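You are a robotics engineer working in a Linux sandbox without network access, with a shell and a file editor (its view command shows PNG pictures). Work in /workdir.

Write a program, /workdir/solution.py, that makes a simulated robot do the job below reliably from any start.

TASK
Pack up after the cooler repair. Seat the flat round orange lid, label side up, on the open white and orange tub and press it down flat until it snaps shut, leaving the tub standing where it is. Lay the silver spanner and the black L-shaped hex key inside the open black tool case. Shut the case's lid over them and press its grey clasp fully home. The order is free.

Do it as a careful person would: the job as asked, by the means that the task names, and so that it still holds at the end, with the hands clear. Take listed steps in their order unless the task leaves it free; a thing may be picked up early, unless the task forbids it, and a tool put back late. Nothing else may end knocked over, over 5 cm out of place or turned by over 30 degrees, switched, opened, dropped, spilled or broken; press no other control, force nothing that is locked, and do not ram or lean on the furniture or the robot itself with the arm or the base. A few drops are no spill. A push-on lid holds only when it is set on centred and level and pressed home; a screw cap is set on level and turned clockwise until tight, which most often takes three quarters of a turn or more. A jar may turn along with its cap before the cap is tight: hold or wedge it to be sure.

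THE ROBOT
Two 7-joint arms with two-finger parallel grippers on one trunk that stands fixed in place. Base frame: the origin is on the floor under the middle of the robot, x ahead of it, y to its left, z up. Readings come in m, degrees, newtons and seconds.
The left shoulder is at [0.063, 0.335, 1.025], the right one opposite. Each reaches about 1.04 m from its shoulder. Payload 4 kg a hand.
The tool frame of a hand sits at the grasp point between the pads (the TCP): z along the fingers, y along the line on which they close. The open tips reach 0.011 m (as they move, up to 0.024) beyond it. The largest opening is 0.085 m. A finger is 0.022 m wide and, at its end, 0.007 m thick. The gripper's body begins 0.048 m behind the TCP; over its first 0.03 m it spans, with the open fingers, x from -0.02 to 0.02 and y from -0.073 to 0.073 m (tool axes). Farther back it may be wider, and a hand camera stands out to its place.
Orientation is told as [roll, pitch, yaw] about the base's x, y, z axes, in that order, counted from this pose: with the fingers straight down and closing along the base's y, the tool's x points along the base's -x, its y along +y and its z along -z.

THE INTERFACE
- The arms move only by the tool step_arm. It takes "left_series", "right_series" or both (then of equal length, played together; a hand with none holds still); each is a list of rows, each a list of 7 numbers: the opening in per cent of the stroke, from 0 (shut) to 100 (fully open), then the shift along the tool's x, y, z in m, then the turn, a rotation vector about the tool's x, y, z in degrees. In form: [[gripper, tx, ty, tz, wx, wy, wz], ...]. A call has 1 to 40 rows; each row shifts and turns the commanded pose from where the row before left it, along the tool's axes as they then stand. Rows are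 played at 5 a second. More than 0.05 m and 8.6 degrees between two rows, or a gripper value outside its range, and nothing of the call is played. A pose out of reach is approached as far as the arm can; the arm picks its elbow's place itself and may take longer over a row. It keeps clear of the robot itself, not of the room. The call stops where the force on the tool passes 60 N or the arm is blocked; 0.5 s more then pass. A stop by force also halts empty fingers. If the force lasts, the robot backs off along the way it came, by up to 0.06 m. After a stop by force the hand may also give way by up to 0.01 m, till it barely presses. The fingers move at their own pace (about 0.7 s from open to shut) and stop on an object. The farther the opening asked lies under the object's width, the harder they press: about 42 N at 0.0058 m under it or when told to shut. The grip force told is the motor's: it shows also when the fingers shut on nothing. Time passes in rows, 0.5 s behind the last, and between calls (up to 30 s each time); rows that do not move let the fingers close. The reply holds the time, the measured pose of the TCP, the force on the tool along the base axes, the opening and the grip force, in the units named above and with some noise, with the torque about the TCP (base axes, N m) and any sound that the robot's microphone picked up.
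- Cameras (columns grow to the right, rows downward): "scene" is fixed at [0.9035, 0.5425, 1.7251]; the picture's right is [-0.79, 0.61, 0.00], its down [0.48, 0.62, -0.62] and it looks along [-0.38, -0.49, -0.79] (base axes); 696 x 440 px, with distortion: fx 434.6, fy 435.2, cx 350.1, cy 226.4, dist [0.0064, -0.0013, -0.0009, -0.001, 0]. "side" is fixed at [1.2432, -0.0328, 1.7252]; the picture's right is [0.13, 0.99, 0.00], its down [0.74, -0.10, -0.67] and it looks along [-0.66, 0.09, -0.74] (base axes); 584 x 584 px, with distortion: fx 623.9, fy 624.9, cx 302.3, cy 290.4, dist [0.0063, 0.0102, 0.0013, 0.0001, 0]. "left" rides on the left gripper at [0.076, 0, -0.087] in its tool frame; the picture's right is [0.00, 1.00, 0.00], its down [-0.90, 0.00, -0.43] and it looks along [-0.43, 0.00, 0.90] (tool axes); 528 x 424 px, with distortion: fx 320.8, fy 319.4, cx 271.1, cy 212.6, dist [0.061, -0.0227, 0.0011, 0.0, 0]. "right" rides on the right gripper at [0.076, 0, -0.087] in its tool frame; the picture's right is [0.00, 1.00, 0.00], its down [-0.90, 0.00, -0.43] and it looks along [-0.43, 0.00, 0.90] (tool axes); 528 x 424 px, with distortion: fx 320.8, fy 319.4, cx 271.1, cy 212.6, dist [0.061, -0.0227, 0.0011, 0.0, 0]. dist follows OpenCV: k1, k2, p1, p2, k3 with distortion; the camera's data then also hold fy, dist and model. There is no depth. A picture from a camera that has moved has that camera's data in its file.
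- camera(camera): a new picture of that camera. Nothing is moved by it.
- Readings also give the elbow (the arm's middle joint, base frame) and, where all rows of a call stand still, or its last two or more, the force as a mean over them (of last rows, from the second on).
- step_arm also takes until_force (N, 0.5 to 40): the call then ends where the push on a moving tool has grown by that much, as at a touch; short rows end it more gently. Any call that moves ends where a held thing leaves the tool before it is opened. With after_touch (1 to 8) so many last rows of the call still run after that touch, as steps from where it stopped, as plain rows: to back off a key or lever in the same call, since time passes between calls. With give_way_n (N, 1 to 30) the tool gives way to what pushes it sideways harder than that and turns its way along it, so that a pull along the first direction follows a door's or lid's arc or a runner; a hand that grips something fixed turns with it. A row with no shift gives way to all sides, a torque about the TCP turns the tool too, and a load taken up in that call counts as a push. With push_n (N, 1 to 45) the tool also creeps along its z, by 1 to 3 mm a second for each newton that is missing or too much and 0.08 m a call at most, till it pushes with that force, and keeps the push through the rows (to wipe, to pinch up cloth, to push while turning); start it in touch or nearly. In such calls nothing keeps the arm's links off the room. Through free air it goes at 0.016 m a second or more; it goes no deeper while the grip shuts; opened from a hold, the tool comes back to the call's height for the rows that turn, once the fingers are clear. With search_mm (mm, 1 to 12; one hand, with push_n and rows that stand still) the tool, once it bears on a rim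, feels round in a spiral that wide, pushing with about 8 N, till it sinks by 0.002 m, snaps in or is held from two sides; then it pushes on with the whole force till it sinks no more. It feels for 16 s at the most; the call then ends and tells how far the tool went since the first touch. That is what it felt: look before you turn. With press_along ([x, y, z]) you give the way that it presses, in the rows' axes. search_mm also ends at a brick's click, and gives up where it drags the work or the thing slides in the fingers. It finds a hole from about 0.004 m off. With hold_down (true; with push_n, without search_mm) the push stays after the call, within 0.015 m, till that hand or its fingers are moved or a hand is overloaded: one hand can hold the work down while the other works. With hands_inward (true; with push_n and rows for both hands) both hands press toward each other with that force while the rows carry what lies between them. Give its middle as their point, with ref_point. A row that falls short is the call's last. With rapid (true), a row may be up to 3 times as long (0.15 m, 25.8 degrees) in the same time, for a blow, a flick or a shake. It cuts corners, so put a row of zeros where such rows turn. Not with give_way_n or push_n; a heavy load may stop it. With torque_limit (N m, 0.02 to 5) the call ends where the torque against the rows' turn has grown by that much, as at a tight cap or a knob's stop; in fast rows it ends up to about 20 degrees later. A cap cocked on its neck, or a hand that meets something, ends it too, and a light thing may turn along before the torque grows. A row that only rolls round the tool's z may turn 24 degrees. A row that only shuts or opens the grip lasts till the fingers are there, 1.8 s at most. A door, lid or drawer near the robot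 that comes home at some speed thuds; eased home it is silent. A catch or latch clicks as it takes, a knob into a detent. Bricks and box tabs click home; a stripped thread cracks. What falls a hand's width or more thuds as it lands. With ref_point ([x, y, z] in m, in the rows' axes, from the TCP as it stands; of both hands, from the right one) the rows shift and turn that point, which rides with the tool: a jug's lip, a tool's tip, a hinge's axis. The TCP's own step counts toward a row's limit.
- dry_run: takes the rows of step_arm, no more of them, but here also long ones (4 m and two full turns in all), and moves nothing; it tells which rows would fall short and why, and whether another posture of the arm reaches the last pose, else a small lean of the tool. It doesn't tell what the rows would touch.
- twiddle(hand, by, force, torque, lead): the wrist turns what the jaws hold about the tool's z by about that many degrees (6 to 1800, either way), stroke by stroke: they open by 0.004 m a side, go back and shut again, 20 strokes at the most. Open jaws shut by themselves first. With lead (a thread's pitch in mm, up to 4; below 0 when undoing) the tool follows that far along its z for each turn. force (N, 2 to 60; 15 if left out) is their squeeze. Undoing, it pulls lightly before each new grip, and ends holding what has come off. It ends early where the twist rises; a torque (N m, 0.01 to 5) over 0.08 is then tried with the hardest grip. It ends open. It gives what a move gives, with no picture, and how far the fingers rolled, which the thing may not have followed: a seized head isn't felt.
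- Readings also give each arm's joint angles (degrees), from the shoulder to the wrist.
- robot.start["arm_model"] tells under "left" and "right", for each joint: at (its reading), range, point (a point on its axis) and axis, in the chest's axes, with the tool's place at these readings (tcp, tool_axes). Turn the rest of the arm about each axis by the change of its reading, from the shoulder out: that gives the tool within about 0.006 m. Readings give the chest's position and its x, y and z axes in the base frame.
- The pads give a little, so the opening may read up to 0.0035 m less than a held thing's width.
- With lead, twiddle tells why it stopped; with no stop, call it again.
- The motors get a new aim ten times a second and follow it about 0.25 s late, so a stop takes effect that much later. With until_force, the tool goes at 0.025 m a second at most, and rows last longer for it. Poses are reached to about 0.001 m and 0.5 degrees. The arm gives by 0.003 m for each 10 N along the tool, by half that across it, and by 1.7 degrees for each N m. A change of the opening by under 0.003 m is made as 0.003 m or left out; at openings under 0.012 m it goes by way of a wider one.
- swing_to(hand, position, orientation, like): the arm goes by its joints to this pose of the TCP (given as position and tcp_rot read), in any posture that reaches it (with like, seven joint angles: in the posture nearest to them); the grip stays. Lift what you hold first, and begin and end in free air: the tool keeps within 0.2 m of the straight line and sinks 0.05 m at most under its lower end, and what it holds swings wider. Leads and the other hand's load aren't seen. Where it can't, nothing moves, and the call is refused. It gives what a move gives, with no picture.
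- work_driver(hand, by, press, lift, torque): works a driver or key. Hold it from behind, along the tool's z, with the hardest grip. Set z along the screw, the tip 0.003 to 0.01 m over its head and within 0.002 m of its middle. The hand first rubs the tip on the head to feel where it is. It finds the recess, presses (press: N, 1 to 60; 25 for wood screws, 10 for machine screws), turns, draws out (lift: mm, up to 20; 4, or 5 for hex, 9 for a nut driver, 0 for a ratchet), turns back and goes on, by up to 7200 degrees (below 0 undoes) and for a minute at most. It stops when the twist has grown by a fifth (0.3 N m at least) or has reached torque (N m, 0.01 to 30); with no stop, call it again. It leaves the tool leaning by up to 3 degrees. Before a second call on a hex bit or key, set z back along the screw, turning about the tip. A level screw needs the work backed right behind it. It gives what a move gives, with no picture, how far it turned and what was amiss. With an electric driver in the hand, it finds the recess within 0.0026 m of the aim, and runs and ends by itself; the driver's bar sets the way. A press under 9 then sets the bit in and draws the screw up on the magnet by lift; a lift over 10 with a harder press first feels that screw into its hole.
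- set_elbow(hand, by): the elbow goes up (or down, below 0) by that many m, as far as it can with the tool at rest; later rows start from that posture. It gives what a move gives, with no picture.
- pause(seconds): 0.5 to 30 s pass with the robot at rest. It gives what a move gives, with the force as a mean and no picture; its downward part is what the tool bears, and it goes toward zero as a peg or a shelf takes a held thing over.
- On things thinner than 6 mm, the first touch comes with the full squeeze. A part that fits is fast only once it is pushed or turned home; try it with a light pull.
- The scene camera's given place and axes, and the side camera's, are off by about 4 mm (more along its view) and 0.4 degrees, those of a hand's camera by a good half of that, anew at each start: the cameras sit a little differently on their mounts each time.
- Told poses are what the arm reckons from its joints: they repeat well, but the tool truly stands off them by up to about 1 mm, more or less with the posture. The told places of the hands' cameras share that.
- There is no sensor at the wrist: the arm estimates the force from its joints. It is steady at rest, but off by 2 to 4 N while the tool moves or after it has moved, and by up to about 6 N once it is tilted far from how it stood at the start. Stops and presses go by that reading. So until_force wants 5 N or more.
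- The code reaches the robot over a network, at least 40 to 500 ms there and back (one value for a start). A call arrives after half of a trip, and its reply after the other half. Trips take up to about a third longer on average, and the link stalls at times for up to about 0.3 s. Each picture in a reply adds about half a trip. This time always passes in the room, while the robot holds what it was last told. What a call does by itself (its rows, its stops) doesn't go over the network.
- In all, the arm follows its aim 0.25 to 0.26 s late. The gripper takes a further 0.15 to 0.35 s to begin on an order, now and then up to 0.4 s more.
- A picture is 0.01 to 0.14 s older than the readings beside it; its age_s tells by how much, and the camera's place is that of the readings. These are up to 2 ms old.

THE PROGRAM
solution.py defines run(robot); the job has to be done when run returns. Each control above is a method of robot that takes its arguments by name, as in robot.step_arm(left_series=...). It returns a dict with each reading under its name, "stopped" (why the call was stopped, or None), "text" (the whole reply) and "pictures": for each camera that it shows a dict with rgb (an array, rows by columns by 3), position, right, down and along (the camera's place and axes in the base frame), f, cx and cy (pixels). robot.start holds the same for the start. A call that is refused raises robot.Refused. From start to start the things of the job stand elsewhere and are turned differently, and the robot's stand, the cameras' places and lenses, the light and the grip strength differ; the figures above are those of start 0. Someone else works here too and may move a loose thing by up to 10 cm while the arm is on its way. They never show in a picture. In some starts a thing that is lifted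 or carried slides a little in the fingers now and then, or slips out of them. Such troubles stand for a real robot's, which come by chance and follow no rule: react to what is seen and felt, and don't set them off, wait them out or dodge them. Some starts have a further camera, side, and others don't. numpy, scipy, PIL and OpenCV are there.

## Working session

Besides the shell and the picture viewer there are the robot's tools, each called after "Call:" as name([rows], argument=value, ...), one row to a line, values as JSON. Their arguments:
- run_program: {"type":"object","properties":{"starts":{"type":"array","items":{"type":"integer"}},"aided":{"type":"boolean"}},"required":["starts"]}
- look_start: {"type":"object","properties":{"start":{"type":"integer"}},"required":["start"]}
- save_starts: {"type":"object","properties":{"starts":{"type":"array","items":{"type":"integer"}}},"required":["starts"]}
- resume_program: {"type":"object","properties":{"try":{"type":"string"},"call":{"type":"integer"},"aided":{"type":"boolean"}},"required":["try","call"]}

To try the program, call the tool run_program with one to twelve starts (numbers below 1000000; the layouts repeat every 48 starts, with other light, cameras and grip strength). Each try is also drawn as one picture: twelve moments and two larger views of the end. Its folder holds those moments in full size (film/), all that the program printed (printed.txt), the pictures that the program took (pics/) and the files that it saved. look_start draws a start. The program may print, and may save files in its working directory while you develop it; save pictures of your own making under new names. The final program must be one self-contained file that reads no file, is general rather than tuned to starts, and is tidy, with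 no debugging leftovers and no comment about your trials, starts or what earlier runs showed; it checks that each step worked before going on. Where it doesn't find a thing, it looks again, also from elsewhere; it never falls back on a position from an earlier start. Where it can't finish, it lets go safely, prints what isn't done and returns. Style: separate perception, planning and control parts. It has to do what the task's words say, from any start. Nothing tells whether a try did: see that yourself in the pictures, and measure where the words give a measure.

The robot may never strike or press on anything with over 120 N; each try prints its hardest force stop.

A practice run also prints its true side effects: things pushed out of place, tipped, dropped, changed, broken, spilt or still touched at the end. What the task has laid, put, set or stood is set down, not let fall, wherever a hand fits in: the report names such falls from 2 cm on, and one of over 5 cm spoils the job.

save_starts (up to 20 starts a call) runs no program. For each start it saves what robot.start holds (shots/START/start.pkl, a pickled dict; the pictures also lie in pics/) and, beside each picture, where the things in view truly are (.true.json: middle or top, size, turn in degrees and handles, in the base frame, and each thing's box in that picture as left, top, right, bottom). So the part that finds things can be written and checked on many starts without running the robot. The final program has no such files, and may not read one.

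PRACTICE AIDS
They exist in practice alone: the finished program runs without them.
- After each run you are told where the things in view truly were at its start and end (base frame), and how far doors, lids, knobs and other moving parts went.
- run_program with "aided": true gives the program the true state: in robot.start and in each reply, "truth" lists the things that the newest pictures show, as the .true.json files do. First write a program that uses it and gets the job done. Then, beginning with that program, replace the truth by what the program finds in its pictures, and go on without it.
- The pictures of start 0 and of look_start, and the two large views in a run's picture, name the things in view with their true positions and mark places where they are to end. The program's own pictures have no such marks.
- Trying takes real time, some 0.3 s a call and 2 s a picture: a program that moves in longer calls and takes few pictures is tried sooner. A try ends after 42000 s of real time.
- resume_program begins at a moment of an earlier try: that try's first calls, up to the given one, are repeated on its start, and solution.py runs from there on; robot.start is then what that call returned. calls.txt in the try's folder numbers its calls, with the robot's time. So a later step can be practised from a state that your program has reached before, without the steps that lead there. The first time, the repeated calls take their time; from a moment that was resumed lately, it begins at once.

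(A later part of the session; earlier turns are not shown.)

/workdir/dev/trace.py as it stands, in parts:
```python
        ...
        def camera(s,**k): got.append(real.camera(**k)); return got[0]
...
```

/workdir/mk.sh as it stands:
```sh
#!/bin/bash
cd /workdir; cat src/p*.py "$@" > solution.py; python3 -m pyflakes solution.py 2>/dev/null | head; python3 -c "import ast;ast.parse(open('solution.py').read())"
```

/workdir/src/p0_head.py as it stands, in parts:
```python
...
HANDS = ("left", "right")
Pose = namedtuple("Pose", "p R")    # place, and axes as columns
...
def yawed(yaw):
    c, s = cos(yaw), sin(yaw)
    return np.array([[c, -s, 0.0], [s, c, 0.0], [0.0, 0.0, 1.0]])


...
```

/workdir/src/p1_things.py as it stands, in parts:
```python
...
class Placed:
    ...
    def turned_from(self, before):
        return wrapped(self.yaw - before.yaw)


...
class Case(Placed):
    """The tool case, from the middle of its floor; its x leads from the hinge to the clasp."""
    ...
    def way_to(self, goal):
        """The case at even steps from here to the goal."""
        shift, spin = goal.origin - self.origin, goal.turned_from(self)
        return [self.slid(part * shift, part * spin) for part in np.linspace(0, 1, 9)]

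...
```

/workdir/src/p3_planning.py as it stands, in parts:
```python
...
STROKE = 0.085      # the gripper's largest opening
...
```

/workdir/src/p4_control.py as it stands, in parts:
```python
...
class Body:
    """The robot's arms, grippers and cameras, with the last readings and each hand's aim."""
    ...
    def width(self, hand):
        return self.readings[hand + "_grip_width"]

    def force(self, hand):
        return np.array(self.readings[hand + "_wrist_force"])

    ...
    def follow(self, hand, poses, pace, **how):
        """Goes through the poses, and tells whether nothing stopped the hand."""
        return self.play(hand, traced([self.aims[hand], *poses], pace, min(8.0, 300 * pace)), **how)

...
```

Call:
run_program(starts=[243,245,251,252,259,280,282,285])

```text
start 243: the program ran to its end; ended at 536 s after 287 calls; force stops 0; side effects: none; picture: runs/076_start243/film.png
truly, at the start (base frame, m): hand cleaner tub middle [0.75, 0.282, 0.925], turned 104.0 degrees; spanner middle [0.771, -0.16, 0.883], turned 15.0 degrees; tool case top [0.592, 0.042, 0.884], turned 80.0 degrees; hex key middle [0.626, -0.305, 0.882], turned 28.0 degrees; tool case lid middle [0.574, -0.063, 1.01], turned to 92.1 degrees (shut 0.0, open 105.0); tool case clasp middle [0.612, 0.158, 0.889], turned to 75.0 degrees (shut 0.0, open 75.0); lid middle [0.57, 0.32, 0.885], turned -90.0 degrees; tool case middle [0.61, 0.042, 0.893], turned 80.0 degrees
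truly, at the end (base frame, m): hand cleaner tub middle [0.751, 0.282, 0.925], turned 104.0 degrees; spanner middle [0.598, 0.07, 0.887], turned 164.0 degrees; tool case top [0.594, 0.042, 0.884], turned 80.0 degrees; hex key middle [0.562, 0.017, 0.886], turned -11.0 degrees; tool case lid middle [0.594, 0.042, 0.91], turned to -0.0 degrees (shut 0.0, open 105.0); tool case clasp middle [0.613, 0.15, 0.905], turned to 0.0 degrees (shut 0.0, open 75.0)
truly, parts that move: tool case lid turns from 0 (shut) to 105 (open) degrees: 92.1 at the start, -0 to 105 on the way, -0 at the end; tool case clasp turns from 0 (shut) to 75 (open) degrees: 75 at the start, -0 to 75 on the way, 0 at the end; plain end carrying handle turns from 0 (shut) to 168 (open) degrees: -0 at the start, -0 to -0 on the way, -0 at the end; cooler latch turns from 0 (shut) to 90 (open) degrees: -0 at the start, -0 to -0 on the way, -0 at the end; cooler lid turns from 0 (shut) to 100 (open) degrees: -0 at the start, -0 to -0 on the way, -0 at the end
setback: the right arm was stopped: stopped in row 4 (right hand): the held thing left the tool; the commanded pose is now the measured one
setback: the hex key is not in the fingers
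done

start 245: the program ran to its end; ended at 1668 s after 1172 calls; force stops 0; side effects: tool case was pushed out of place; picture: runs/076_start245/film.png
truly, at the start (base frame, m): hand cleaner tub middle [0.696, 0.323, 0.925], turned 56.0 degrees; spanner middle [0.658, -0.431, 0.883], turned -75.0 degrees; tool case top [0.624, -0.092, 0.884], turned 95.0 degrees; hex key middle [0.607, -0.273, 0.882], turned -120.0 degrees; tool case lid middle [0.634, -0.198, 1.01], turned to 92.1 degrees (shut 0.0, open 105.0); tool case clasp middle [0.613, 0.025, 0.889], turned to 75.0 degrees (shut 0.0, open 75.0)
truly, at the end (base frame, m): hand cleaner tub middle [0.696, 0.323, 0.925], turned 56.0 degrees; spanner middle [0.563, 0.241, 0.883], turned -9.0 degrees; tool case top [0.625, 0.01, 0.884], turned 171.0 degrees; hex key middle [0.483, -0.154, 0.882], turned -48.0 degrees; tool case lid middle [0.624, 0.01, 0.91], turned to -0.0 degrees (shut 0.0, open 105.0); tool case clasp middle [0.508, 0.028, 0.889], turned to 74.9 degrees (shut 0.0, open 75.0)
truly, parts that move: tool case lid turns from 0 (shut) to 105 (open) degrees: 92.1 at the start, -0 to 105 on the way, -0 at the end; tool case clasp turns from 0 (shut) to 75 (open) degrees: 75 at the start, 74.9 to 75 on the way, 74.9 at the end; cooler latch turns from 0 (shut) to 90 (open) degrees: -0 at the start, -0 to -0 on the way, -0 at the end; plain end carrying handle turns from 0 (shut) to 168 (open) degrees: -0 at the start, -0 to -0 on the way, -0 at the end; cooler lid turns from 0 (shut) to 100 (open) degrees: -0 at the start, -0 to -0 on the way, -0 at the end
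setback: the spanner is not in the fingers
setback: the right arm was stopped: stopped in row 6 (right hand): the held thing left the tool; the commanded pose is now the measured one
setback: the right arm was stopped: stopped in row 10 (right hand): the held thing left the tool; the commanded pose is now the measured one
setback: the fingers met something over the hex key
setback: the fingers met something over the hex key
setback: the fingers met something over the hex key
setback: the fingers met something over the hex key
setback: the hex key is not in the fingers
setback: the fingers met something over the hex key
setback: the fingers met something over the hex key
setback: the fingers met something over the hex key
setback: the spanner is not in the fingers
setback: the spanner is not in the fingers
setback: the spanner is not in the fingers
setback: the spanner is not in the fingers
setback: the spanner is not in the fingers
not done: the spanner is not in the case; the hex key is not in the case; the case is not turned back; the case is not shut and clasped

start 251: the program ran to its end; ended at 532 s after 313 calls; force stops 0; side effects: none; picture: runs/076_start251/film.png
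truly, at the start (base frame, m): hand cleaner tub middle [0.61, 0.407, 0.925], turned -170.0 degrees; spanner middle [0.597, -0.409, 0.883], turned 69.0 degrees; tool case top [0.517, 0.038, 0.884], turned 70.0 degrees; hex key middle [0.474, -0.466, 0.882], turned -157.0 degrees; tool case lid middle [0.48, -0.062, 1.01], turned to 92.1 degrees (shut 0.0, open 105.0); tool case clasp middle [0.558, 0.148, 0.889], turned to 75.0 degrees (shut 0.0, open 75.0); lid middle [0.47, 0.32, 0.885], turned -90.0 degrees; tool case middle [0.535, 0.035, 0.893], turned 70.0 degrees
truly, at the end (base frame, m): hand cleaner tub middle [0.61, 0.407, 0.925], turned -170.0 degrees; spanner middle [0.528, 0.066, 0.887], turned 151.0 degrees; tool case top [0.52, 0.039, 0.884], turned 68.0 degrees; hex key middle [0.484, 0.022, 0.886], turned 157.0 degrees; tool case lid middle [0.521, 0.039, 0.91], turned to -0.0 degrees (shut 0.0, open 105.0); tool case clasp middle [0.561, 0.141, 0.905], turned to 0.0 degrees (shut 0.0, open 75.0); lid middle [0.61, 0.407, 0.968], turned -98.0 degrees
truly, parts that move: tool case lid turns from 0 (shut) to 105 (open) degrees: 92.1 at the start, -0 to 105 on the way, -0 at the end; tool case clasp turns from 0 (shut) to 75 (open) degrees: 75 at the start, -0 to 75 on the way, 0 at the end; plain end carrying handle turns from 0 (shut) to 168 (open) degrees: -0 at the start, -0 to -0 on the way, -0 at the end; cooler latch turns from 0 (shut) to 90 (open) degrees: -0 at the start, -0 to -0 on the way, -0 at the end; cooler lid turns from 0 (shut) to 100 (open) degrees: -0 at the start, -0 to -0 on the way, -0 at the end
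setback: the right arm was stopped: stopped in row 7 (right hand): the held thing left the tool; the commanded pose is now the measured one
setback: the spanner is not in the fingers
done

start 252: the program ran to its end; ended at 655 s after 333 calls; force stops 0; side effects: none; picture: runs/076_start252/film.png
truly, at the start (base frame, m): hand cleaner tub middle [0.805, 0.082, 0.925], turned 122.0 degrees; spanner middle [0.629, -0.462, 0.883], turned -63.0 degrees; tool case top [0.548, 0.009, 0.884], turned 89.0 degrees; hex key middle [0.544, -0.173, 0.882], turned -94.0 degrees; tool case lid middle [0.547, -0.098, 1.01], turned to 92.1 degrees (shut 0.0, open 105.0); tool case clasp middle [0.549, 0.127, 0.889], turned to 75.0 degrees (shut 0.0, open 75.0); lid middle [0.52, 0.22, 0.885], turned -90.0 degrees; tool case middle [0.566, 0.012, 0.893], turned 89.0 degrees
truly, at the end (base frame, m): hand cleaner tub middle [0.805, 0.082, 0.925], turned 122.0 degrees; spanner middle [0.605, 0.022, 0.887], turned 43.0 degrees; tool case top [0.553, 0.007, 0.884], turned 87.0 degrees; hex key middle [0.522, 0.012, 0.886], turned -146.0 degrees; tool case lid middle [0.553, 0.008, 0.91], turned to -0.0 degrees (shut 0.0, open 105.0); tool case clasp middle [0.558, 0.117, 0.905], turned to 0.0 degrees (shut 0.0, open 75.0)
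truly, parts that move: tool case lid turns from 0 (shut) to 105 (open) degrees: 92.1 at the start, -0 to 105 on the way, -0 at the end; tool case clasp turns from 0 (shut) to 75 (open) degrees: 75 at the start, -0 to 75 on the way, 0 at the end; plain end carrying handle turns from 0 (shut) to 168 (open) degrees: -0 at the start, -0 to -0 on the way, -0 at the end; cooler latch turns from 0 (shut) to 90 (open) degrees: -0 at the start, -0 to -0 on the way, -0 at the end; cooler lid turns from 0 (shut) to 100 (open) degrees: -0 at the start, -0 to -0 on the way, -0 at the end
done

start 259: the program ran to its end; ended at 560 s after 308 calls; force stops 0; side effects: none; picture: runs/076_start259/film.png
truly, at the start (base frame, m): hand cleaner tub middle [0.723, 0.349, 0.925], turned -86.0 degrees; spanner middle [0.664, -0.383, 0.883], turned 29.0 degrees; tool case top [0.555, 0.047, 0.884], turned 141.0 degrees; hex key middle [0.783, -0.32, 0.882], turned 86.0 degrees; tool case lid middle [0.638, -0.02, 1.01], turned to 92.1 degrees (shut 0.0, open 105.0); tool case clasp middle [0.463, 0.121, 0.889], turned to 75.0 degrees (shut 0.0, open 75.0); tool case middle [0.564, 0.063, 0.893], turned 141.0 degrees
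truly, at the end (base frame, m): hand cleaner tub middle [0.723, 0.349, 0.925], turned -86.0 degrees; spanner middle [0.537, 0.041, 0.887], turned -100.0 degrees; tool case top [0.557, 0.05, 0.884], turned 142.0 degrees; hex key middle [0.596, 0.068, 0.886], turned 57.0 degrees; tool case lid middle [0.557, 0.051, 0.91], turned to -0.0 degrees (shut 0.0, open 105.0); tool case clasp middle [0.471, 0.119, 0.905], turned to 0.0 degrees (shut 0.0, open 75.0)
truly, parts that move: tool case lid turns from 0 (shut) to 105 (open) degrees: 92.1 at the start, -0 to 105 on the way, -0 at the end; tool case clasp turns from 0 (shut) to 75 (open) degrees: 75 at the start, -0 to 75 on the way, 0 at the end; cooler latch turns from 0 (shut) to 90 (open) degrees: -0 at the start, -0 to -0 on the way, -0 at the end; cooler lid turns from 0 (shut) to 100 (open) degrees: -0 at the start, -0 to -0 on the way, -0 at the end; plain end carrying handle turns from 0 (shut) to 168 (open) degrees: -0 at the start, -0 to -0 on the way, -0 at the end
setback: the spanner is not in the fingers
setback: the right arm was stopped: stopped in row 12 (right hand): the held thing left the tool; the commanded pose is now the measured one
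done

start 280: the program ran to its end; ended at 504 s after 241 calls; force stops 0; side effects: none; picture: runs/076_start280/film.png
truly, at the start (base frame, m): hand cleaner tub middle [0.475, 0.485, 0.925], turned -109.0 degrees; spanner middle [0.702, -0.514, 0.883], turned 85.0 degrees; tool case top [0.527, 0.04, 0.884], turned 110.0 degrees; hex key middle [0.514, -0.249, 0.882], turned -156.0 degrees; tool case lid middle [0.563, -0.06, 1.01], turned to 92.1 degrees (shut 0.0, open 105.0); tool case clasp middle [0.487, 0.151, 0.889], turned to 75.0 degrees (shut 0.0, open 75.0); lid middle [0.47, 0.27, 0.885], turned -90.0 degrees; tool case middle [0.543, 0.049, 0.893], turned 110.0 degrees
truly, at the end (base frame, m): hand cleaner tub middle [0.475, 0.485, 0.925], turned -109.0 degrees; spanner middle [0.53, 0.066, 0.887], turned 13.0 degrees; tool case top [0.532, 0.042, 0.884], turned 110.0 degrees; hex key middle [0.52, -0.01, 0.886], turned -170.0 degrees; tool case lid middle [0.532, 0.043, 0.91], turned to -0.0 degrees (shut 0.0, open 105.0); tool case clasp middle [0.496, 0.146, 0.905], turned to 0.0 degrees (shut 0.0, open 75.0); lid middle [0.475, 0.485, 0.968], turned -63.0 degrees
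truly, parts that move: tool case lid turns from 0 (shut) to 105 (open) degrees: 92.1 at the start, -0 to 105 on the way, -0 at the end; tool case clasp turns from 0 (shut) to 75 (open) degrees: 75 at the start, -0 to 75 on the way, 0 at the end; cooler latch turns from 0 (shut) to 90 (open) degrees: -0 at the start, -0 to -0 on the way, -0 at the end; plain end carrying handle turns from 0 (shut) to 168 (open) degrees: -0 at the start, -0 to -0 on the way, -0 at the end; cooler lid turns from 0 (shut) to 100 (open) degrees: -0 at the start, -0 to -0 on the way, -0 at the end
done

start 282: the program ran to its end; ended at 493 s after 287 calls; force stops 0; side effects: none; picture: runs/076_start282/film.png
truly, at the start (base frame, m): hand cleaner tub middle [0.827, 0.19, 0.925], turned 101.0 degrees; spanner middle [0.576, -0.351, 0.883], turned -4.0 degrees; tool case top [0.675, -0.053, 0.884], turned 102.0 degrees; hex key middle [0.637, -0.617, 0.882], turned -128.0 degrees; tool case lid middle [0.697, -0.157, 1.01], turned to 92.1 degrees (shut 0.0, open 105.0); tool case clasp middle [0.65, 0.062, 0.889], turned to 75.0 degrees (shut 0.0, open 75.0); lid middle [0.57, 0.22, 0.885], turned -90.0 degrees
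truly, at the end (base frame, m): hand cleaner tub middle [0.827, 0.19, 0.925], turned 101.0 degrees; spanner middle [0.684, -0.02, 0.887], turned -153.0 degrees; tool case top [0.685, -0.047, 0.884], turned 103.0 degrees; hex key middle [0.734, -0.086, 0.886], turned 178.0 degrees; tool case lid middle [0.685, -0.046, 0.91], turned to -0.0 degrees (shut 0.0, open 105.0); tool case clasp middle [0.66, 0.06, 0.905], turned to 0.0 degrees (shut 0.0, open 75.0)
truly, parts that move: tool case lid turns from 0 (shut) to 105 (open) degrees: 92.1 at the start, -0 to 105 on the way, -0 at the end; tool case clasp turns from 0 (shut) to 75 (open) degrees: 75 at the start, -0 to 75 on the way, 0 at the end; cooler latch turns from 0 (shut) to 90 (open) degrees: -0 at the start, -0 to -0 on the way, -0 at the end; plain end carrying handle turns from 0 (shut) to 168 (open) degrees: -0 at the start, -0 to -0 on the way, -0 at the end; cooler lid turns from 0 (shut) to 100 (open) degrees: -0 at the start, -0 to -0 on the way, -0 at the end
setback: the hex key is not in the fingers
done

start 285: the program ran to its end; ended at 1099 s after 383 calls; force stops 0; side effects: tool case was pushed out of place; hex key was let fall 4 cm into its place; picture: runs/076_start285/film.png
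truly, at the start (base frame, m): hand cleaner tub middle [0.63, 0.265, 0.925], turned -63.0 degrees; spanner middle [0.597, -0.384, 0.883], turned -108.0 degrees; tool case top [0.499, -0.054, 0.884], turned 93.0 degrees; hex key middle [0.605, -0.513, 0.882], turned 36.0 degrees; tool case lid middle [0.505, -0.16, 1.01], turned to 92.1 degrees (shut 0.0, open 105.0); tool case clasp middle [0.493, 0.063, 0.889], turned to 75.0 degrees (shut 0.0, open 75.0); lid middle [0.47, 0.27, 0.885], turned -90.0 degrees; tool case middle [0.517, -0.05, 0.893], turned 93.0 degrees
truly, at the end (base frame, m): hand cleaner tub middle [0.63, 0.265, 0.925], turned -63.0 degrees; spanner middle [0.537, -0.056, 0.887], turned -72.0 degrees; tool case top [0.508, -0.1, 0.884], turned 24.0 degrees; hex key middle [0.47, -0.162, 0.886], turned 139.0 degrees; tool case lid middle [0.39, -0.152, 1.006], turned to 105.0 degrees (shut 0.0, open 105.0); tool case clasp middle [0.615, -0.052, 0.889], turned to 75.0 degrees (shut 0.0, open 75.0); lid middle [0.63, 0.265, 0.968], turned -90.0 degrees
truly, parts that move: tool case lid turns from 0 (shut) to 105 (open) degrees: 92.1 at the start, 92.1 to 105 on the way, 105 at the end; tool case clasp turns from 0 (shut) to 75 (open) degrees: 75 at the start, 75 to 75 on the way, 75 at the end; plain end carrying handle turns from 0 (shut) to 168 (open) degrees: -0 at the start, -0 to -0 on the way, -0 at the end; cooler latch turns from 0 (shut) to 90 (open) degrees: -0 at the start, -0 to -0 on the way, -0 at the end; cooler lid turns from 0 (shut) to 100 (open) degrees: -0 at the start, -0 to -0 on the way, -0 at the end
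setback: the right arm was stopped: stopped in row 10 (right hand): the held thing left the tool; the commanded pose is now the measured one
setback: the hex key is not in the fingers
setback: the right arm was stopped: stopped in row 16 (right hand): the held thing left the tool; the commanded pose is now the measured one
setback: the hex key is not where it was
setback: the hex key is not in the fingers
setback: the hex key is not where it was
setback: the hex key is not where it was
setback: the hex key is not where it was
setback: the hex key is not where it was
setback: the hex key is not where it was
setback: the hex key is not where it was
setback: the hex key is not where it was
setback: the hex key is not where it was
setback: the hex key is not where it was
setback: the hex key is not where it was
setback: the hex key is not where it was
setback: the hex key is not where it was
setback: the hex key is not where it was
setback: the hex key is not where it was
not done: the hex key is not in the case; the case is not turned back; the case is not shut and clasped
```

View /workdir/runs/076_start245/film.png

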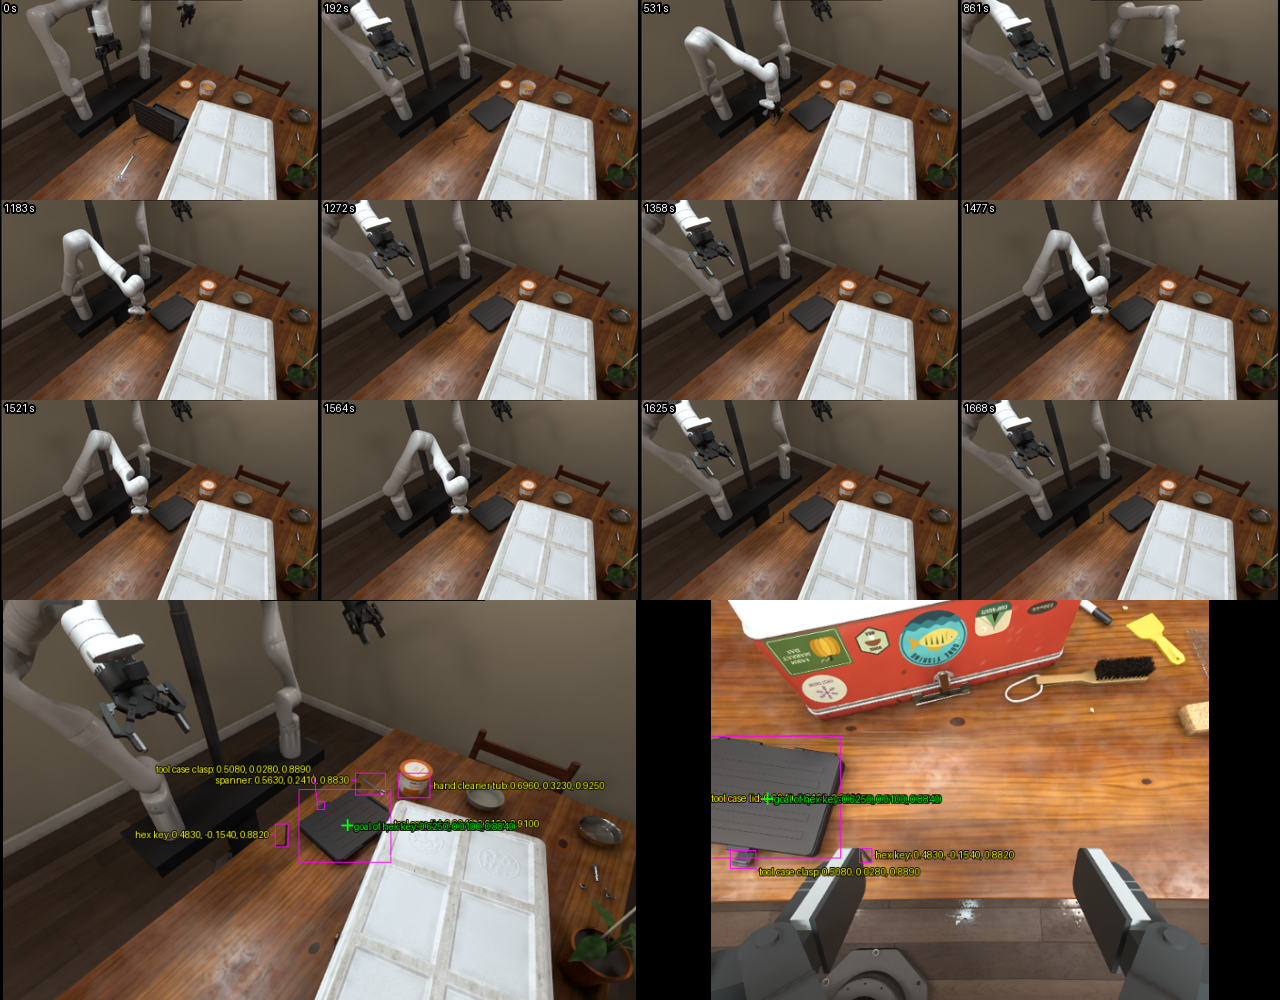

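```bash
cd /workdir; head -150 runs/076_start245/calls.txt | cut -c1-110 | awk 'NR>14' | sed 's/  */ /g' | paste - - | head -70; ls runs/076_start245/pics | head -60 | tr '\n' ' '
```

```text
15 60.9 s swing_to	16 63.4 s swing_to
17 63.5 s camera	18 65.7 s step_arm
19 67.5 s step_arm	20 70.2 s step_arm
21 72.0 s step_arm	22 80.7 s step_arm
23 84.5 s step_arm	24 86.1 s step_arm
25 88.2 s step_arm	26 88.3 s dry_run
27 88.4 s dry_run	28 90.0 s step_arm
29 95.0 s step_arm	30 95.0 s camera
31 95.2 s camera	32 98.8 s camera
33 99.0 s camera	34 102.9 s dry_run
35 103.0 s dry_run	36 105.9 s step_arm
37 106.0 s camera	38 108.0 s step_arm
39 109.7 s step_arm	40 111.7 s step_arm
41 112.7 s step_arm	42 114.3 s step_arm
43 116.2 s step_arm	44 116.3 s camera
45 116.5 s camera	46 117.3 s dry_run
47 120.1 s step_arm	48 120.2 s camera
49 120.4 s camera	50 121.4 s step_arm
51 123.4 s step_arm	52 124.8 s step_arm
53 126.9 s step_arm	54 127.1 s dry_run
55 127.2 s dry_run	56 128.8 s step_arm
57 131.9 s step_arm	58 132.0 s camera
59 132.2 s camera	60 135.2 s camera
61 135.4 s camera	62 135.7 s dry_run
63 135.8 s dry_run	64 139.9 s step_arm
65 140.0 s camera	66 140.2 s dry_run
67 140.3 s dry_run	68 143.7 s step_arm
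69 145.2 s step_arm	70 149.7 s dry_run
71 149.7 s dry_run	72 152.9 s step_arm
73 153.0 s camera	74 154.8 s step_arm
75 156.6 s step_arm	76 158.5 s step_arm
77 159.5 s step_arm	78 161.9 s step_arm
79 163.8 s step_arm	80 163.9 s camera
81 164.1 s camera	82 164.7 s dry_run
83 165.7 s step_arm	84 165.7 s camera
85 165.9 s camera	86 166.9 s step_arm
87 168.9 s step_arm	88 170.5 s step_arm
89 172.7 s step_arm	90 172.8 s dry_run
91 172.9 s dry_run	92 174.6 s step_arm
93 177.8 s step_arm	94 178.6 s step_arm
95 178.6 s camera	96 178.8 s camera
97 182.0 s camera	98 182.2 s camera
99 182.5 s dry_run	100 182.8 s dry_run
101 186.9 s step_arm	102 188.4 s step_arm
103 188.5 s camera	104 188.8 s dry_run
105 188.8 s dry_run	106 192.3 s step_arm
107 197.3 s dry_run	108 197.3 s dry_run
109 200.7 s step_arm	110 200.8 s camera
111 202.8 s step_arm	112 204.6 s step_arm
113 206.5 s step_arm	114 207.5 s step_arm
115 208.9 s step_arm	116 210.8 s step_arm
117 210.9 s camera	118 211.1 s camera
119 211.7 s dry_run	120 212.7 s step_arm
121 212.8 s camera	122 212.9 s camera
123 214.0 s step_arm	124 216.0 s step_arm
125 217.4 s step_arm	126 219.5 s step_arm
127 219.7 s dry_run	128 219.7 s dry_run
129 221.5 s step_arm	130 224.7 s step_arm
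131 224.8 s camera	132 224.9 s camera
133 229.5 s camera	134 229.7 s camera
135 230.1 s dry_run	136 230.1 s dry_run
137 234.2 s step_arm	138 234.3 s camera
139 234.5 s dry_run	140 234.6 s dry_run
141 238.7 s step_arm	142 240.2 s step_arm
143 244.9 s dry_run	144 245.0 s dry_run
145 248.2 s step_arm	146 248.2 s camera
147 250.1 s step_arm	148 251.8 s step_arm
149 253.8 s step_arm	150 254.8 s step_arm
000_left.json 000_left.png 000_right.json 000_right.png 000_scene.json 000_scene.png 000_side.json 000_side.png 006_left.json 006_left.png 007_right.json 007_right.png 011_left.json 011_left.png 016_scene.json 016_scene.png 017_side.json 017_side.png 021_right.json 021_right.png 038_left.json 038_left.png 039_right.json 039_right.png 040_scene.json 040_scene.png 041_side.json 041_side.png 046_right.json 046_right.png 054_scene.json 054_scene.png 055_side.json 055_side.png 058_scene.json 058_scene.png 059_side.json 059_side.png 069_left.json 069_left.png 070_right.json 070_right.png 071_scene.json 071_scene.png 072_side.json 072_side.png 076_left.json 076_left.png 086_right.json 086_right.png 094_scene.json 094_scene.png 095_side.json 095_side.png 098_scene.json 098_scene.png 099_side.json 099_side.png 1005_right.json 1005_right.png 
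```

```bash
cd /workdir/runs/076_start245/pics && python3 - <<'EOF'
from PIL import Image, ImageDraw
fs=['016_scene','040_scene','054_scene','058_scene','071_scene','038_left','039_right','046_right','021_right']
W=Image.new('RGB',(1260,3*300))
for i,f in enumerate(fs):
    im=Image.open(f+'.png').convert('RGB')
    if 'scene' in f: im=im.crop((200,100,560,357))
    im=im.resize((420,300)); ImageDraw.Draw(im).text((4,4),f,fill='yellow'); W.paste(im,(420*(i%3),300*(i//3)))
W.save('/workdir/tmp/m1.png')
EOF
```

```text
(no output)
```

View /workdir/tmp/m1.png

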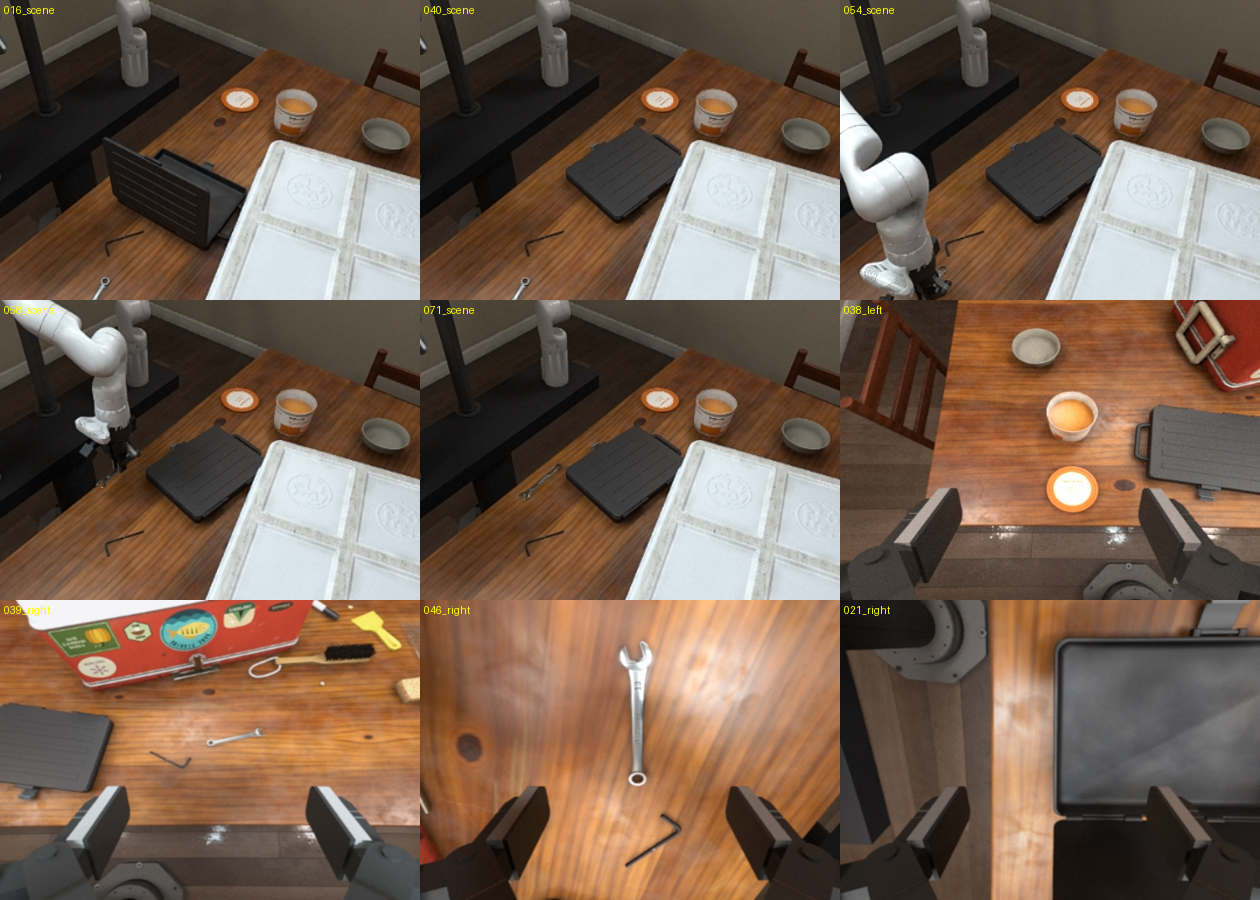

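```bash
cd /workdir && cat dev/x_peek.py; sed -n 1,14p runs/076_start245/calls.txt | tr '\n' ';'; cat > tmp/x_lid.py <<'EOF'


def run(robot):
    print(robot.start['text'][:300].replace('\n',' | '))
    r = robot.camera(camera='scene')
    robot.camera(camera='side')
EOF
./mk.sh tmp/x_lid.py
```

```text
def run(robot):
    r = robot.start
    print({k: r[k] for k in ("clock", "right_position", "right_tcp_rot", "right_wrist_force", "right_grip_width")})
    for t in r.get("truth", []):
        if t["name"] in ("hex key", "spanner"):
            print(t["name"], t.get("centre"), t.get("now"), t.get("tilt"))
1 7.4 s swing_to;2 7.5 s dry_run;3 15.0 s swing_to;4 15.1 s camera;5 15.3 s camera;6 15.5 s dry_run;7 15.5 s dry_run;8 19.1 s step_arm;9 19.1 s camera;10 19.4 s dry_run;11 19.4 s dry_run;12 22.9 s step_arm;13 29.6 s camera;14 29.8 s camera;
```

Call:
resume_program(try="076_start245", call=22)

```text
start 245: the program ran to its end; ended at 81 s after 2 calls; force stops 0; side effects: tool case was pushed out of place; tool case is still touched; tool case lid is still touched; picture: runs/077_start245/film.png
truly, at the start (base frame, m): hand cleaner tub middle [0.696, 0.323, 0.925], turned 56.0 degrees; spanner middle [0.658, -0.431, 0.883], turned -75.0 degrees; tool case top [0.624, -0.092, 0.884], turned 95.0 degrees; hex key middle [0.607, -0.273, 0.882], turned -120.0 degrees; tool case lid middle [0.634, -0.198, 1.01], turned to 92.1 degrees (shut 0.0, open 105.0); tool case clasp middle [0.613, 0.025, 0.889], turned to 75.0 degrees (shut 0.0, open 75.0)
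truly, at the end (base frame, m): hand cleaner tub middle [0.696, 0.323, 0.925], turned 56.0 degrees; spanner middle [0.658, -0.431, 0.883], turned -75.0 degrees; hex key middle [0.607, -0.273, 0.882], turned -120.0 degrees; tool case lid middle [0.677, -0.048, 1.001], turned to 64.7 degrees (shut 0.0, open 105.0); tool case clasp middle [0.525, 0.042, 0.889], turned to 75.0 degrees (shut 0.0, open 75.0); tool case middle [0.632, -0.001, 0.893], turned 149.0 degrees; cooler latch middle [0.854, -0.338, 0.944], turned to -0.0 degrees (shut 0.0, open 90.0); lid middle [0.52, 0.32, 0.885], turned -90.0 degrees
truly, parts that move: tool case lid turns from 0 (shut) to 105 (open) degrees: 92.1 at the start, 64.7 to 105 on the way, 64.7 at the end; tool case clasp turns from 0 (shut) to 75 (open) degrees: 75 at the start, 75 to 75 on the way, 75 at the end; cooler latch turns from 0 (shut) to 90 (open) degrees: -0 at the start, -0 to -0 on the way, -0 at the end; plain end carrying handle turns from 0 (shut) to 168 (open) degrees: -0 at the start, -0 to -0 on the way, -0 at the end
clock: 80.7 | left_position: [0.4401, 0.3598, 1.3501] | left_tcp_rot: [0.1, 43.0, -179.8] | left_wrist_force: [-0.1, 0.1, 2.1] | left_moment: [0.19, 0.11, -0.05] | left_grip_width: 0.0851 | left_grip_force: 0.0 | left_joint angles: [15.8, -16.0, 14.2, 77.8, 4.4, 74.8, -0.2] | left_elbow: [-0.0488, 0.367, 1.43] | righ
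```

Call:
resume_program(try="076_start245", call=23)

```text
start 245: the program ran to its end; ended at 85 s after 2 calls; force stops 0; side effects: tool case was pushed out of place; tool case is still touched; tool case lid is still touched; picture: runs/078_start245/film.png
truly, at the start (base frame, m): hand cleaner tub middle [0.696, 0.323, 0.925], turned 56.0 degrees; spanner middle [0.658, -0.431, 0.883], turned -75.0 degrees; tool case top [0.624, -0.092, 0.884], turned 95.0 degrees; hex key middle [0.607, -0.273, 0.882], turned -120.0 degrees; tool case lid middle [0.634, -0.198, 1.01], turned to 92.1 degrees (shut 0.0, open 105.0); tool case clasp middle [0.613, 0.025, 0.889], turned to 75.0 degrees (shut 0.0, open 75.0)
truly, at the end (base frame, m): hand cleaner tub middle [0.696, 0.323, 0.925], turned 56.0 degrees; spanner middle [0.658, -0.431, 0.883], turned -75.0 degrees; tool case top [0.625, 0.01, 0.884], turned 170.0 degrees; hex key middle [0.607, -0.273, 0.882], turned -120.0 degrees; tool case lid middle [0.683, 0.0, 1.001], turned to 64.5 degrees (shut 0.0, open 105.0); tool case clasp middle [0.509, 0.03, 0.889], turned to 75.0 degrees (shut 0.0, open 75.0); tool case middle [0.625, 0.028, 0.893], turned 170.0 degrees; cooler latch middle [0.854, -0.338, 0.944], turned to -0.0 degrees (shut 0.0, open 90.0); plain end carrying handle middle [0.951, 0.003, 0.942], turned to -0.0 degrees (shut 0.0, open 168.0); lid middle [0.52, 0.32, 0.885], turned -90.0 degrees
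truly, parts that move: tool case lid turns from 0 (shut) to 105 (open) degrees: 92.1 at the start, 64.5 to 92.1 on the way, 64.5 at the end; tool case clasp turns from 0 (shut) to 75 (open) degrees: 75 at the start, 75 to 75 on the way, 75 at the end; cooler latch turns from 0 (shut) to 90 (open) degrees: -0 at the start, -0 to -0 on the way, -0 at the end; plain end carrying handle turns from 0 (shut) to 168 (open) degrees: -0 at the start, -0 to -0 on the way, -0 at the end
clock: 84.5 | left_position: [0.4401, 0.3598, 1.3501] | left_tcp_rot: [0.1, 43.0, -179.8] | left_wrist_force: [-0.2, 0.4, 2.4] | left_moment: [0.16, 0.15, -0.08] | left_grip_width: 0.0851 | left_grip_force: 0.0 | left_joint angles: [15.8, -16.0, 14.2, 77.8, 4.4, 74.8, -0.2] | left_elbow: [-0.0488, 0.367, 1.43] | righ
```

View /workdir/runs/077_start245/film.png

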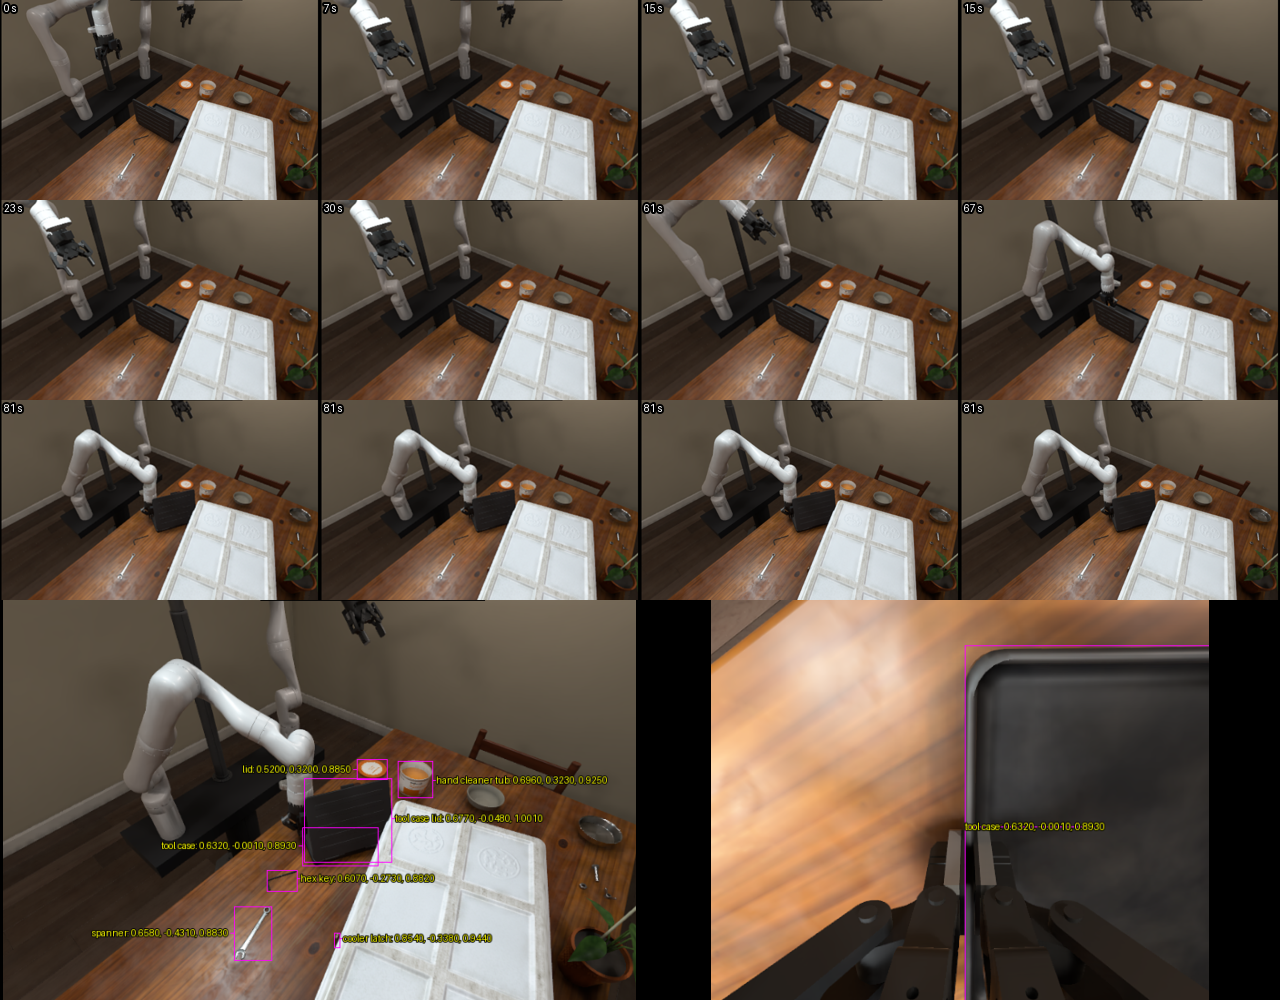

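View /workdir/runs/076_start285/film.png

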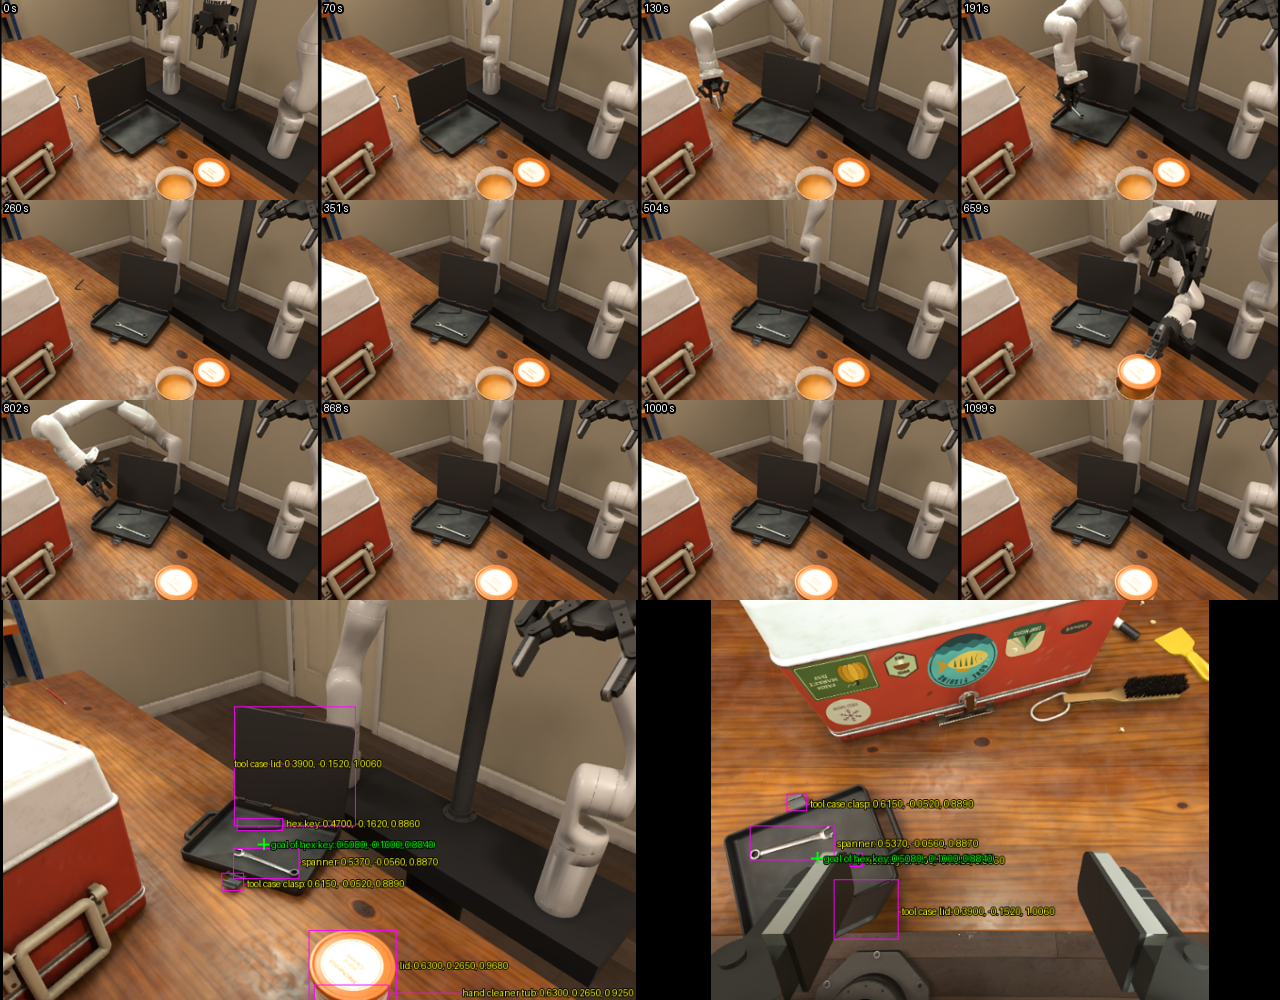

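```bash
cd /workdir && cat > tmp/x_lid.py <<'EOF'


def run(robot):
    body = Body.__new__(Body)
    body.robot, body.readings, body.sounds = robot, robot.start, []
    body.aims = {h: body.pose(h) for h in HANDS}
    body.openings = {"left": STROKE, "right": 0}
    print("width", body.width("right"))
    a = Case(0.624, -0.092, 95, 92); b = Case(0.625, 0.010, 170, 92)
    p0 = body.pose("right")
    def truth():
        r = robot.camera(camera="scene")
        return {t["name"]: t for t in r.get("truth", [])}
    T = truth(); print(T.get("tool case lid"))
    for c in a.way_to(b)[1:]:
        spin = c.turned_from(a)
        pose = Pose(c.origin + yawed(spin) @ (p0.p - a.origin), yawed(spin) @ p0.R)
        body.follow("right", [pose], 0.005, until_force=20)
        T = truth()
        print(round(spin), T["tool case lid"].get("now"), body.force("right"), body.sounds)
EOF
./mk.sh tmp/x_lid.py
```

```text
(no output)
```

Call:
resume_program(try="076_start245", call=21, aided=true)

```text
start 245: the program ran to its end; ended at 89 s after 17 calls; force stops 0; side effects: tool case was pushed out of place; tool case is still touched; picture: runs/079_start245/film.png
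truly, at the start (base frame, m): hand cleaner tub middle [0.696, 0.323, 0.925], turned 56.0 degrees; spanner middle [0.658, -0.431, 0.883], turned -75.0 degrees; tool case top [0.624, -0.092, 0.884], turned 95.0 degrees; hex key middle [0.607, -0.273, 0.882], turned -120.0 degrees; tool case lid middle [0.634, -0.198, 1.01], turned to 92.1 degrees (shut 0.0, open 105.0); tool case clasp middle [0.613, 0.025, 0.889], turned to 75.0 degrees (shut 0.0, open 75.0)
truly, at the end (base frame, m): hand cleaner tub middle [0.696, 0.323, 0.925], turned 56.0 degrees; spanner middle [0.658, -0.431, 0.883], turned -75.0 degrees; tool case top [0.624, 0.012, 0.884], turned 171.0 degrees; hex key middle [0.607, -0.273, 0.882], turned -120.0 degrees; tool case lid middle [0.752, -0.007, 1.006], turned to 105.0 degrees (shut 0.0, open 105.0); tool case clasp middle [0.508, 0.029, 0.889], turned to 75.0 degrees (shut 0.0, open 75.0); tool case middle [0.624, 0.03, 0.893], turned 171.0 degrees; cooler latch middle [0.854, -0.338, 0.944], turned to -0.0 degrees (shut 0.0, open 90.0); lid middle [0.52, 0.32, 0.885], turned -90.0 degrees
truly, parts that move: tool case lid turns from 0 (shut) to 105 (open) degrees: 92.1 at the start, 92.1 to 105 on the way, 105 at the end; tool case clasp turns from 0 (shut) to 75 (open) degrees: 75 at the start, 75 to 75 on the way, 75 at the end; cooler latch turns from 0 (shut) to 90 (open) degrees: -0 at the start, -0 to -0 on the way, -0 at the end; plain end carrying handle turns from 0 (shut) to 168 (open) degrees: -0 at the start, -0 to -0 on the way, -0 at the end
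width 0.004
{'name': 'tool case lid', 'centre': [0.64, -0.218, 1.006], 'handles': [[0.643, -0.244, 1.108]], 'moves': 'turns', 'axis': [0.99, 0.11, 0.0], 'pivot': [0.637, -0.19, 0.908], 'now': 105.0, 'shut_open': [0.0, 105.0]}
9 105.0 [-1.3 -0.7  0. ] []
19 105.0 [-1.6 -1.9  0. ] []
28 92.2 [-0.8 -0.8 -0.5] []
38 100.4 [-1.2 -1.4 -0.2] []
47 105.0 [-1.3 -2.1  0.7] []
56 105.0 [-0.5 -1.2 -0.5] []
66 105.0 [-1.7 -1.5 -0.7] []
75 105.0 [-0.6 -1.7 -0.4] []
```

```bash
cd /workdir && ls runs/076_start285; ls runs/076_start285/pics/*t.png | sed 's/.*\///' | tr '\n' ' '; grep -n "def find_tool" -A42 src/p2*.py | sed -n 1,100p
```

```text
calls.txt
film
film.png
pics
printed.txt
solution.py
000_left.png 000_right.png 006_left.png 007_right.png 012_left.png 022_right.png 038_left.png 039_right.png 046_right.png 061_left.png 062_right.png 068_left.png 074_right.png 097_right.png 101_left.png 102_right.png 108_right.png 122_left.png 123_right.png 129_right.png 143_left.png 144_right.png 151_left.png 157_right.png 159_left.png 160_right.png 164_right.png 175_left.png 177_right.png 183_left.png 189_right.png 191_left.png 192_right.png 197_right.png 200_left.png 201_right.png 205_right.png 208_left.png 209_right.png 213_right.png 215_left.png 216_right.png 224_right.png 229_left.png 230_right.png 235_left.png 242_left.png 263_left.png 266_left.png 269_left.png 277_left.png 290_left.png 316_left.png 317_right.png 323_left.png 330_right.png 333_left.png 334_right.png 341_left.png 347_right.png 351_left.png 352_right.png 356_right.png 359_left.png 360_right.png 365_right.png 368_left.png 369_right.png 375_left.png 380_right.png 382_left.png 383_right.png 387_right.png 389_left.png 390_right.png 396_left.png 401_left.png 402_right.png 407_right.png 410_left.png 411_right.png 416_right.png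 642:def find_tool(views, kind, scene, around=None, level=ON_BENCH):
643-    """The tool, where most of it is in sight."""
644-    sightings = [ToolSearch(view, kind, scene, level).sighting(around) for view in views]
645-    return best_sighting(sightings, 0.46 if level == ACROSS_WALL else 0.7)
646-
647-
648:def find_tool_again(view, tool, scene):
649-    """The tool near where it was last seen; the spanner's ends are told apart as they were then."""
650-    found = find_tool([view], tool.kind, scene, tool.origin, ACROSS_WALL if scene.may_lean(tool) else tool.level)
651-    if found and tool.kind is SPANNER and abs(wrapped(found.yaw - tool.yaw)) > 90:
652-        return found.put(found.origin, 180)
653-    return found
654-
655-
656-def find_stray_tool(view, kind, scene, around):
657-    """The tool near a place, or in the case, or leaning on the case's wall."""
658-    case = scene.case
659-    flat = find_tool([view], kind, scene, around) or find_tool([view], kind, scene, case.origin, IN_CASE)
660-    if flat and not case.bears(flat):
661-        return flat
662-    return find_tool([view], kind, scene, flat and flat.origin, ACROSS_WALL) or flat
```

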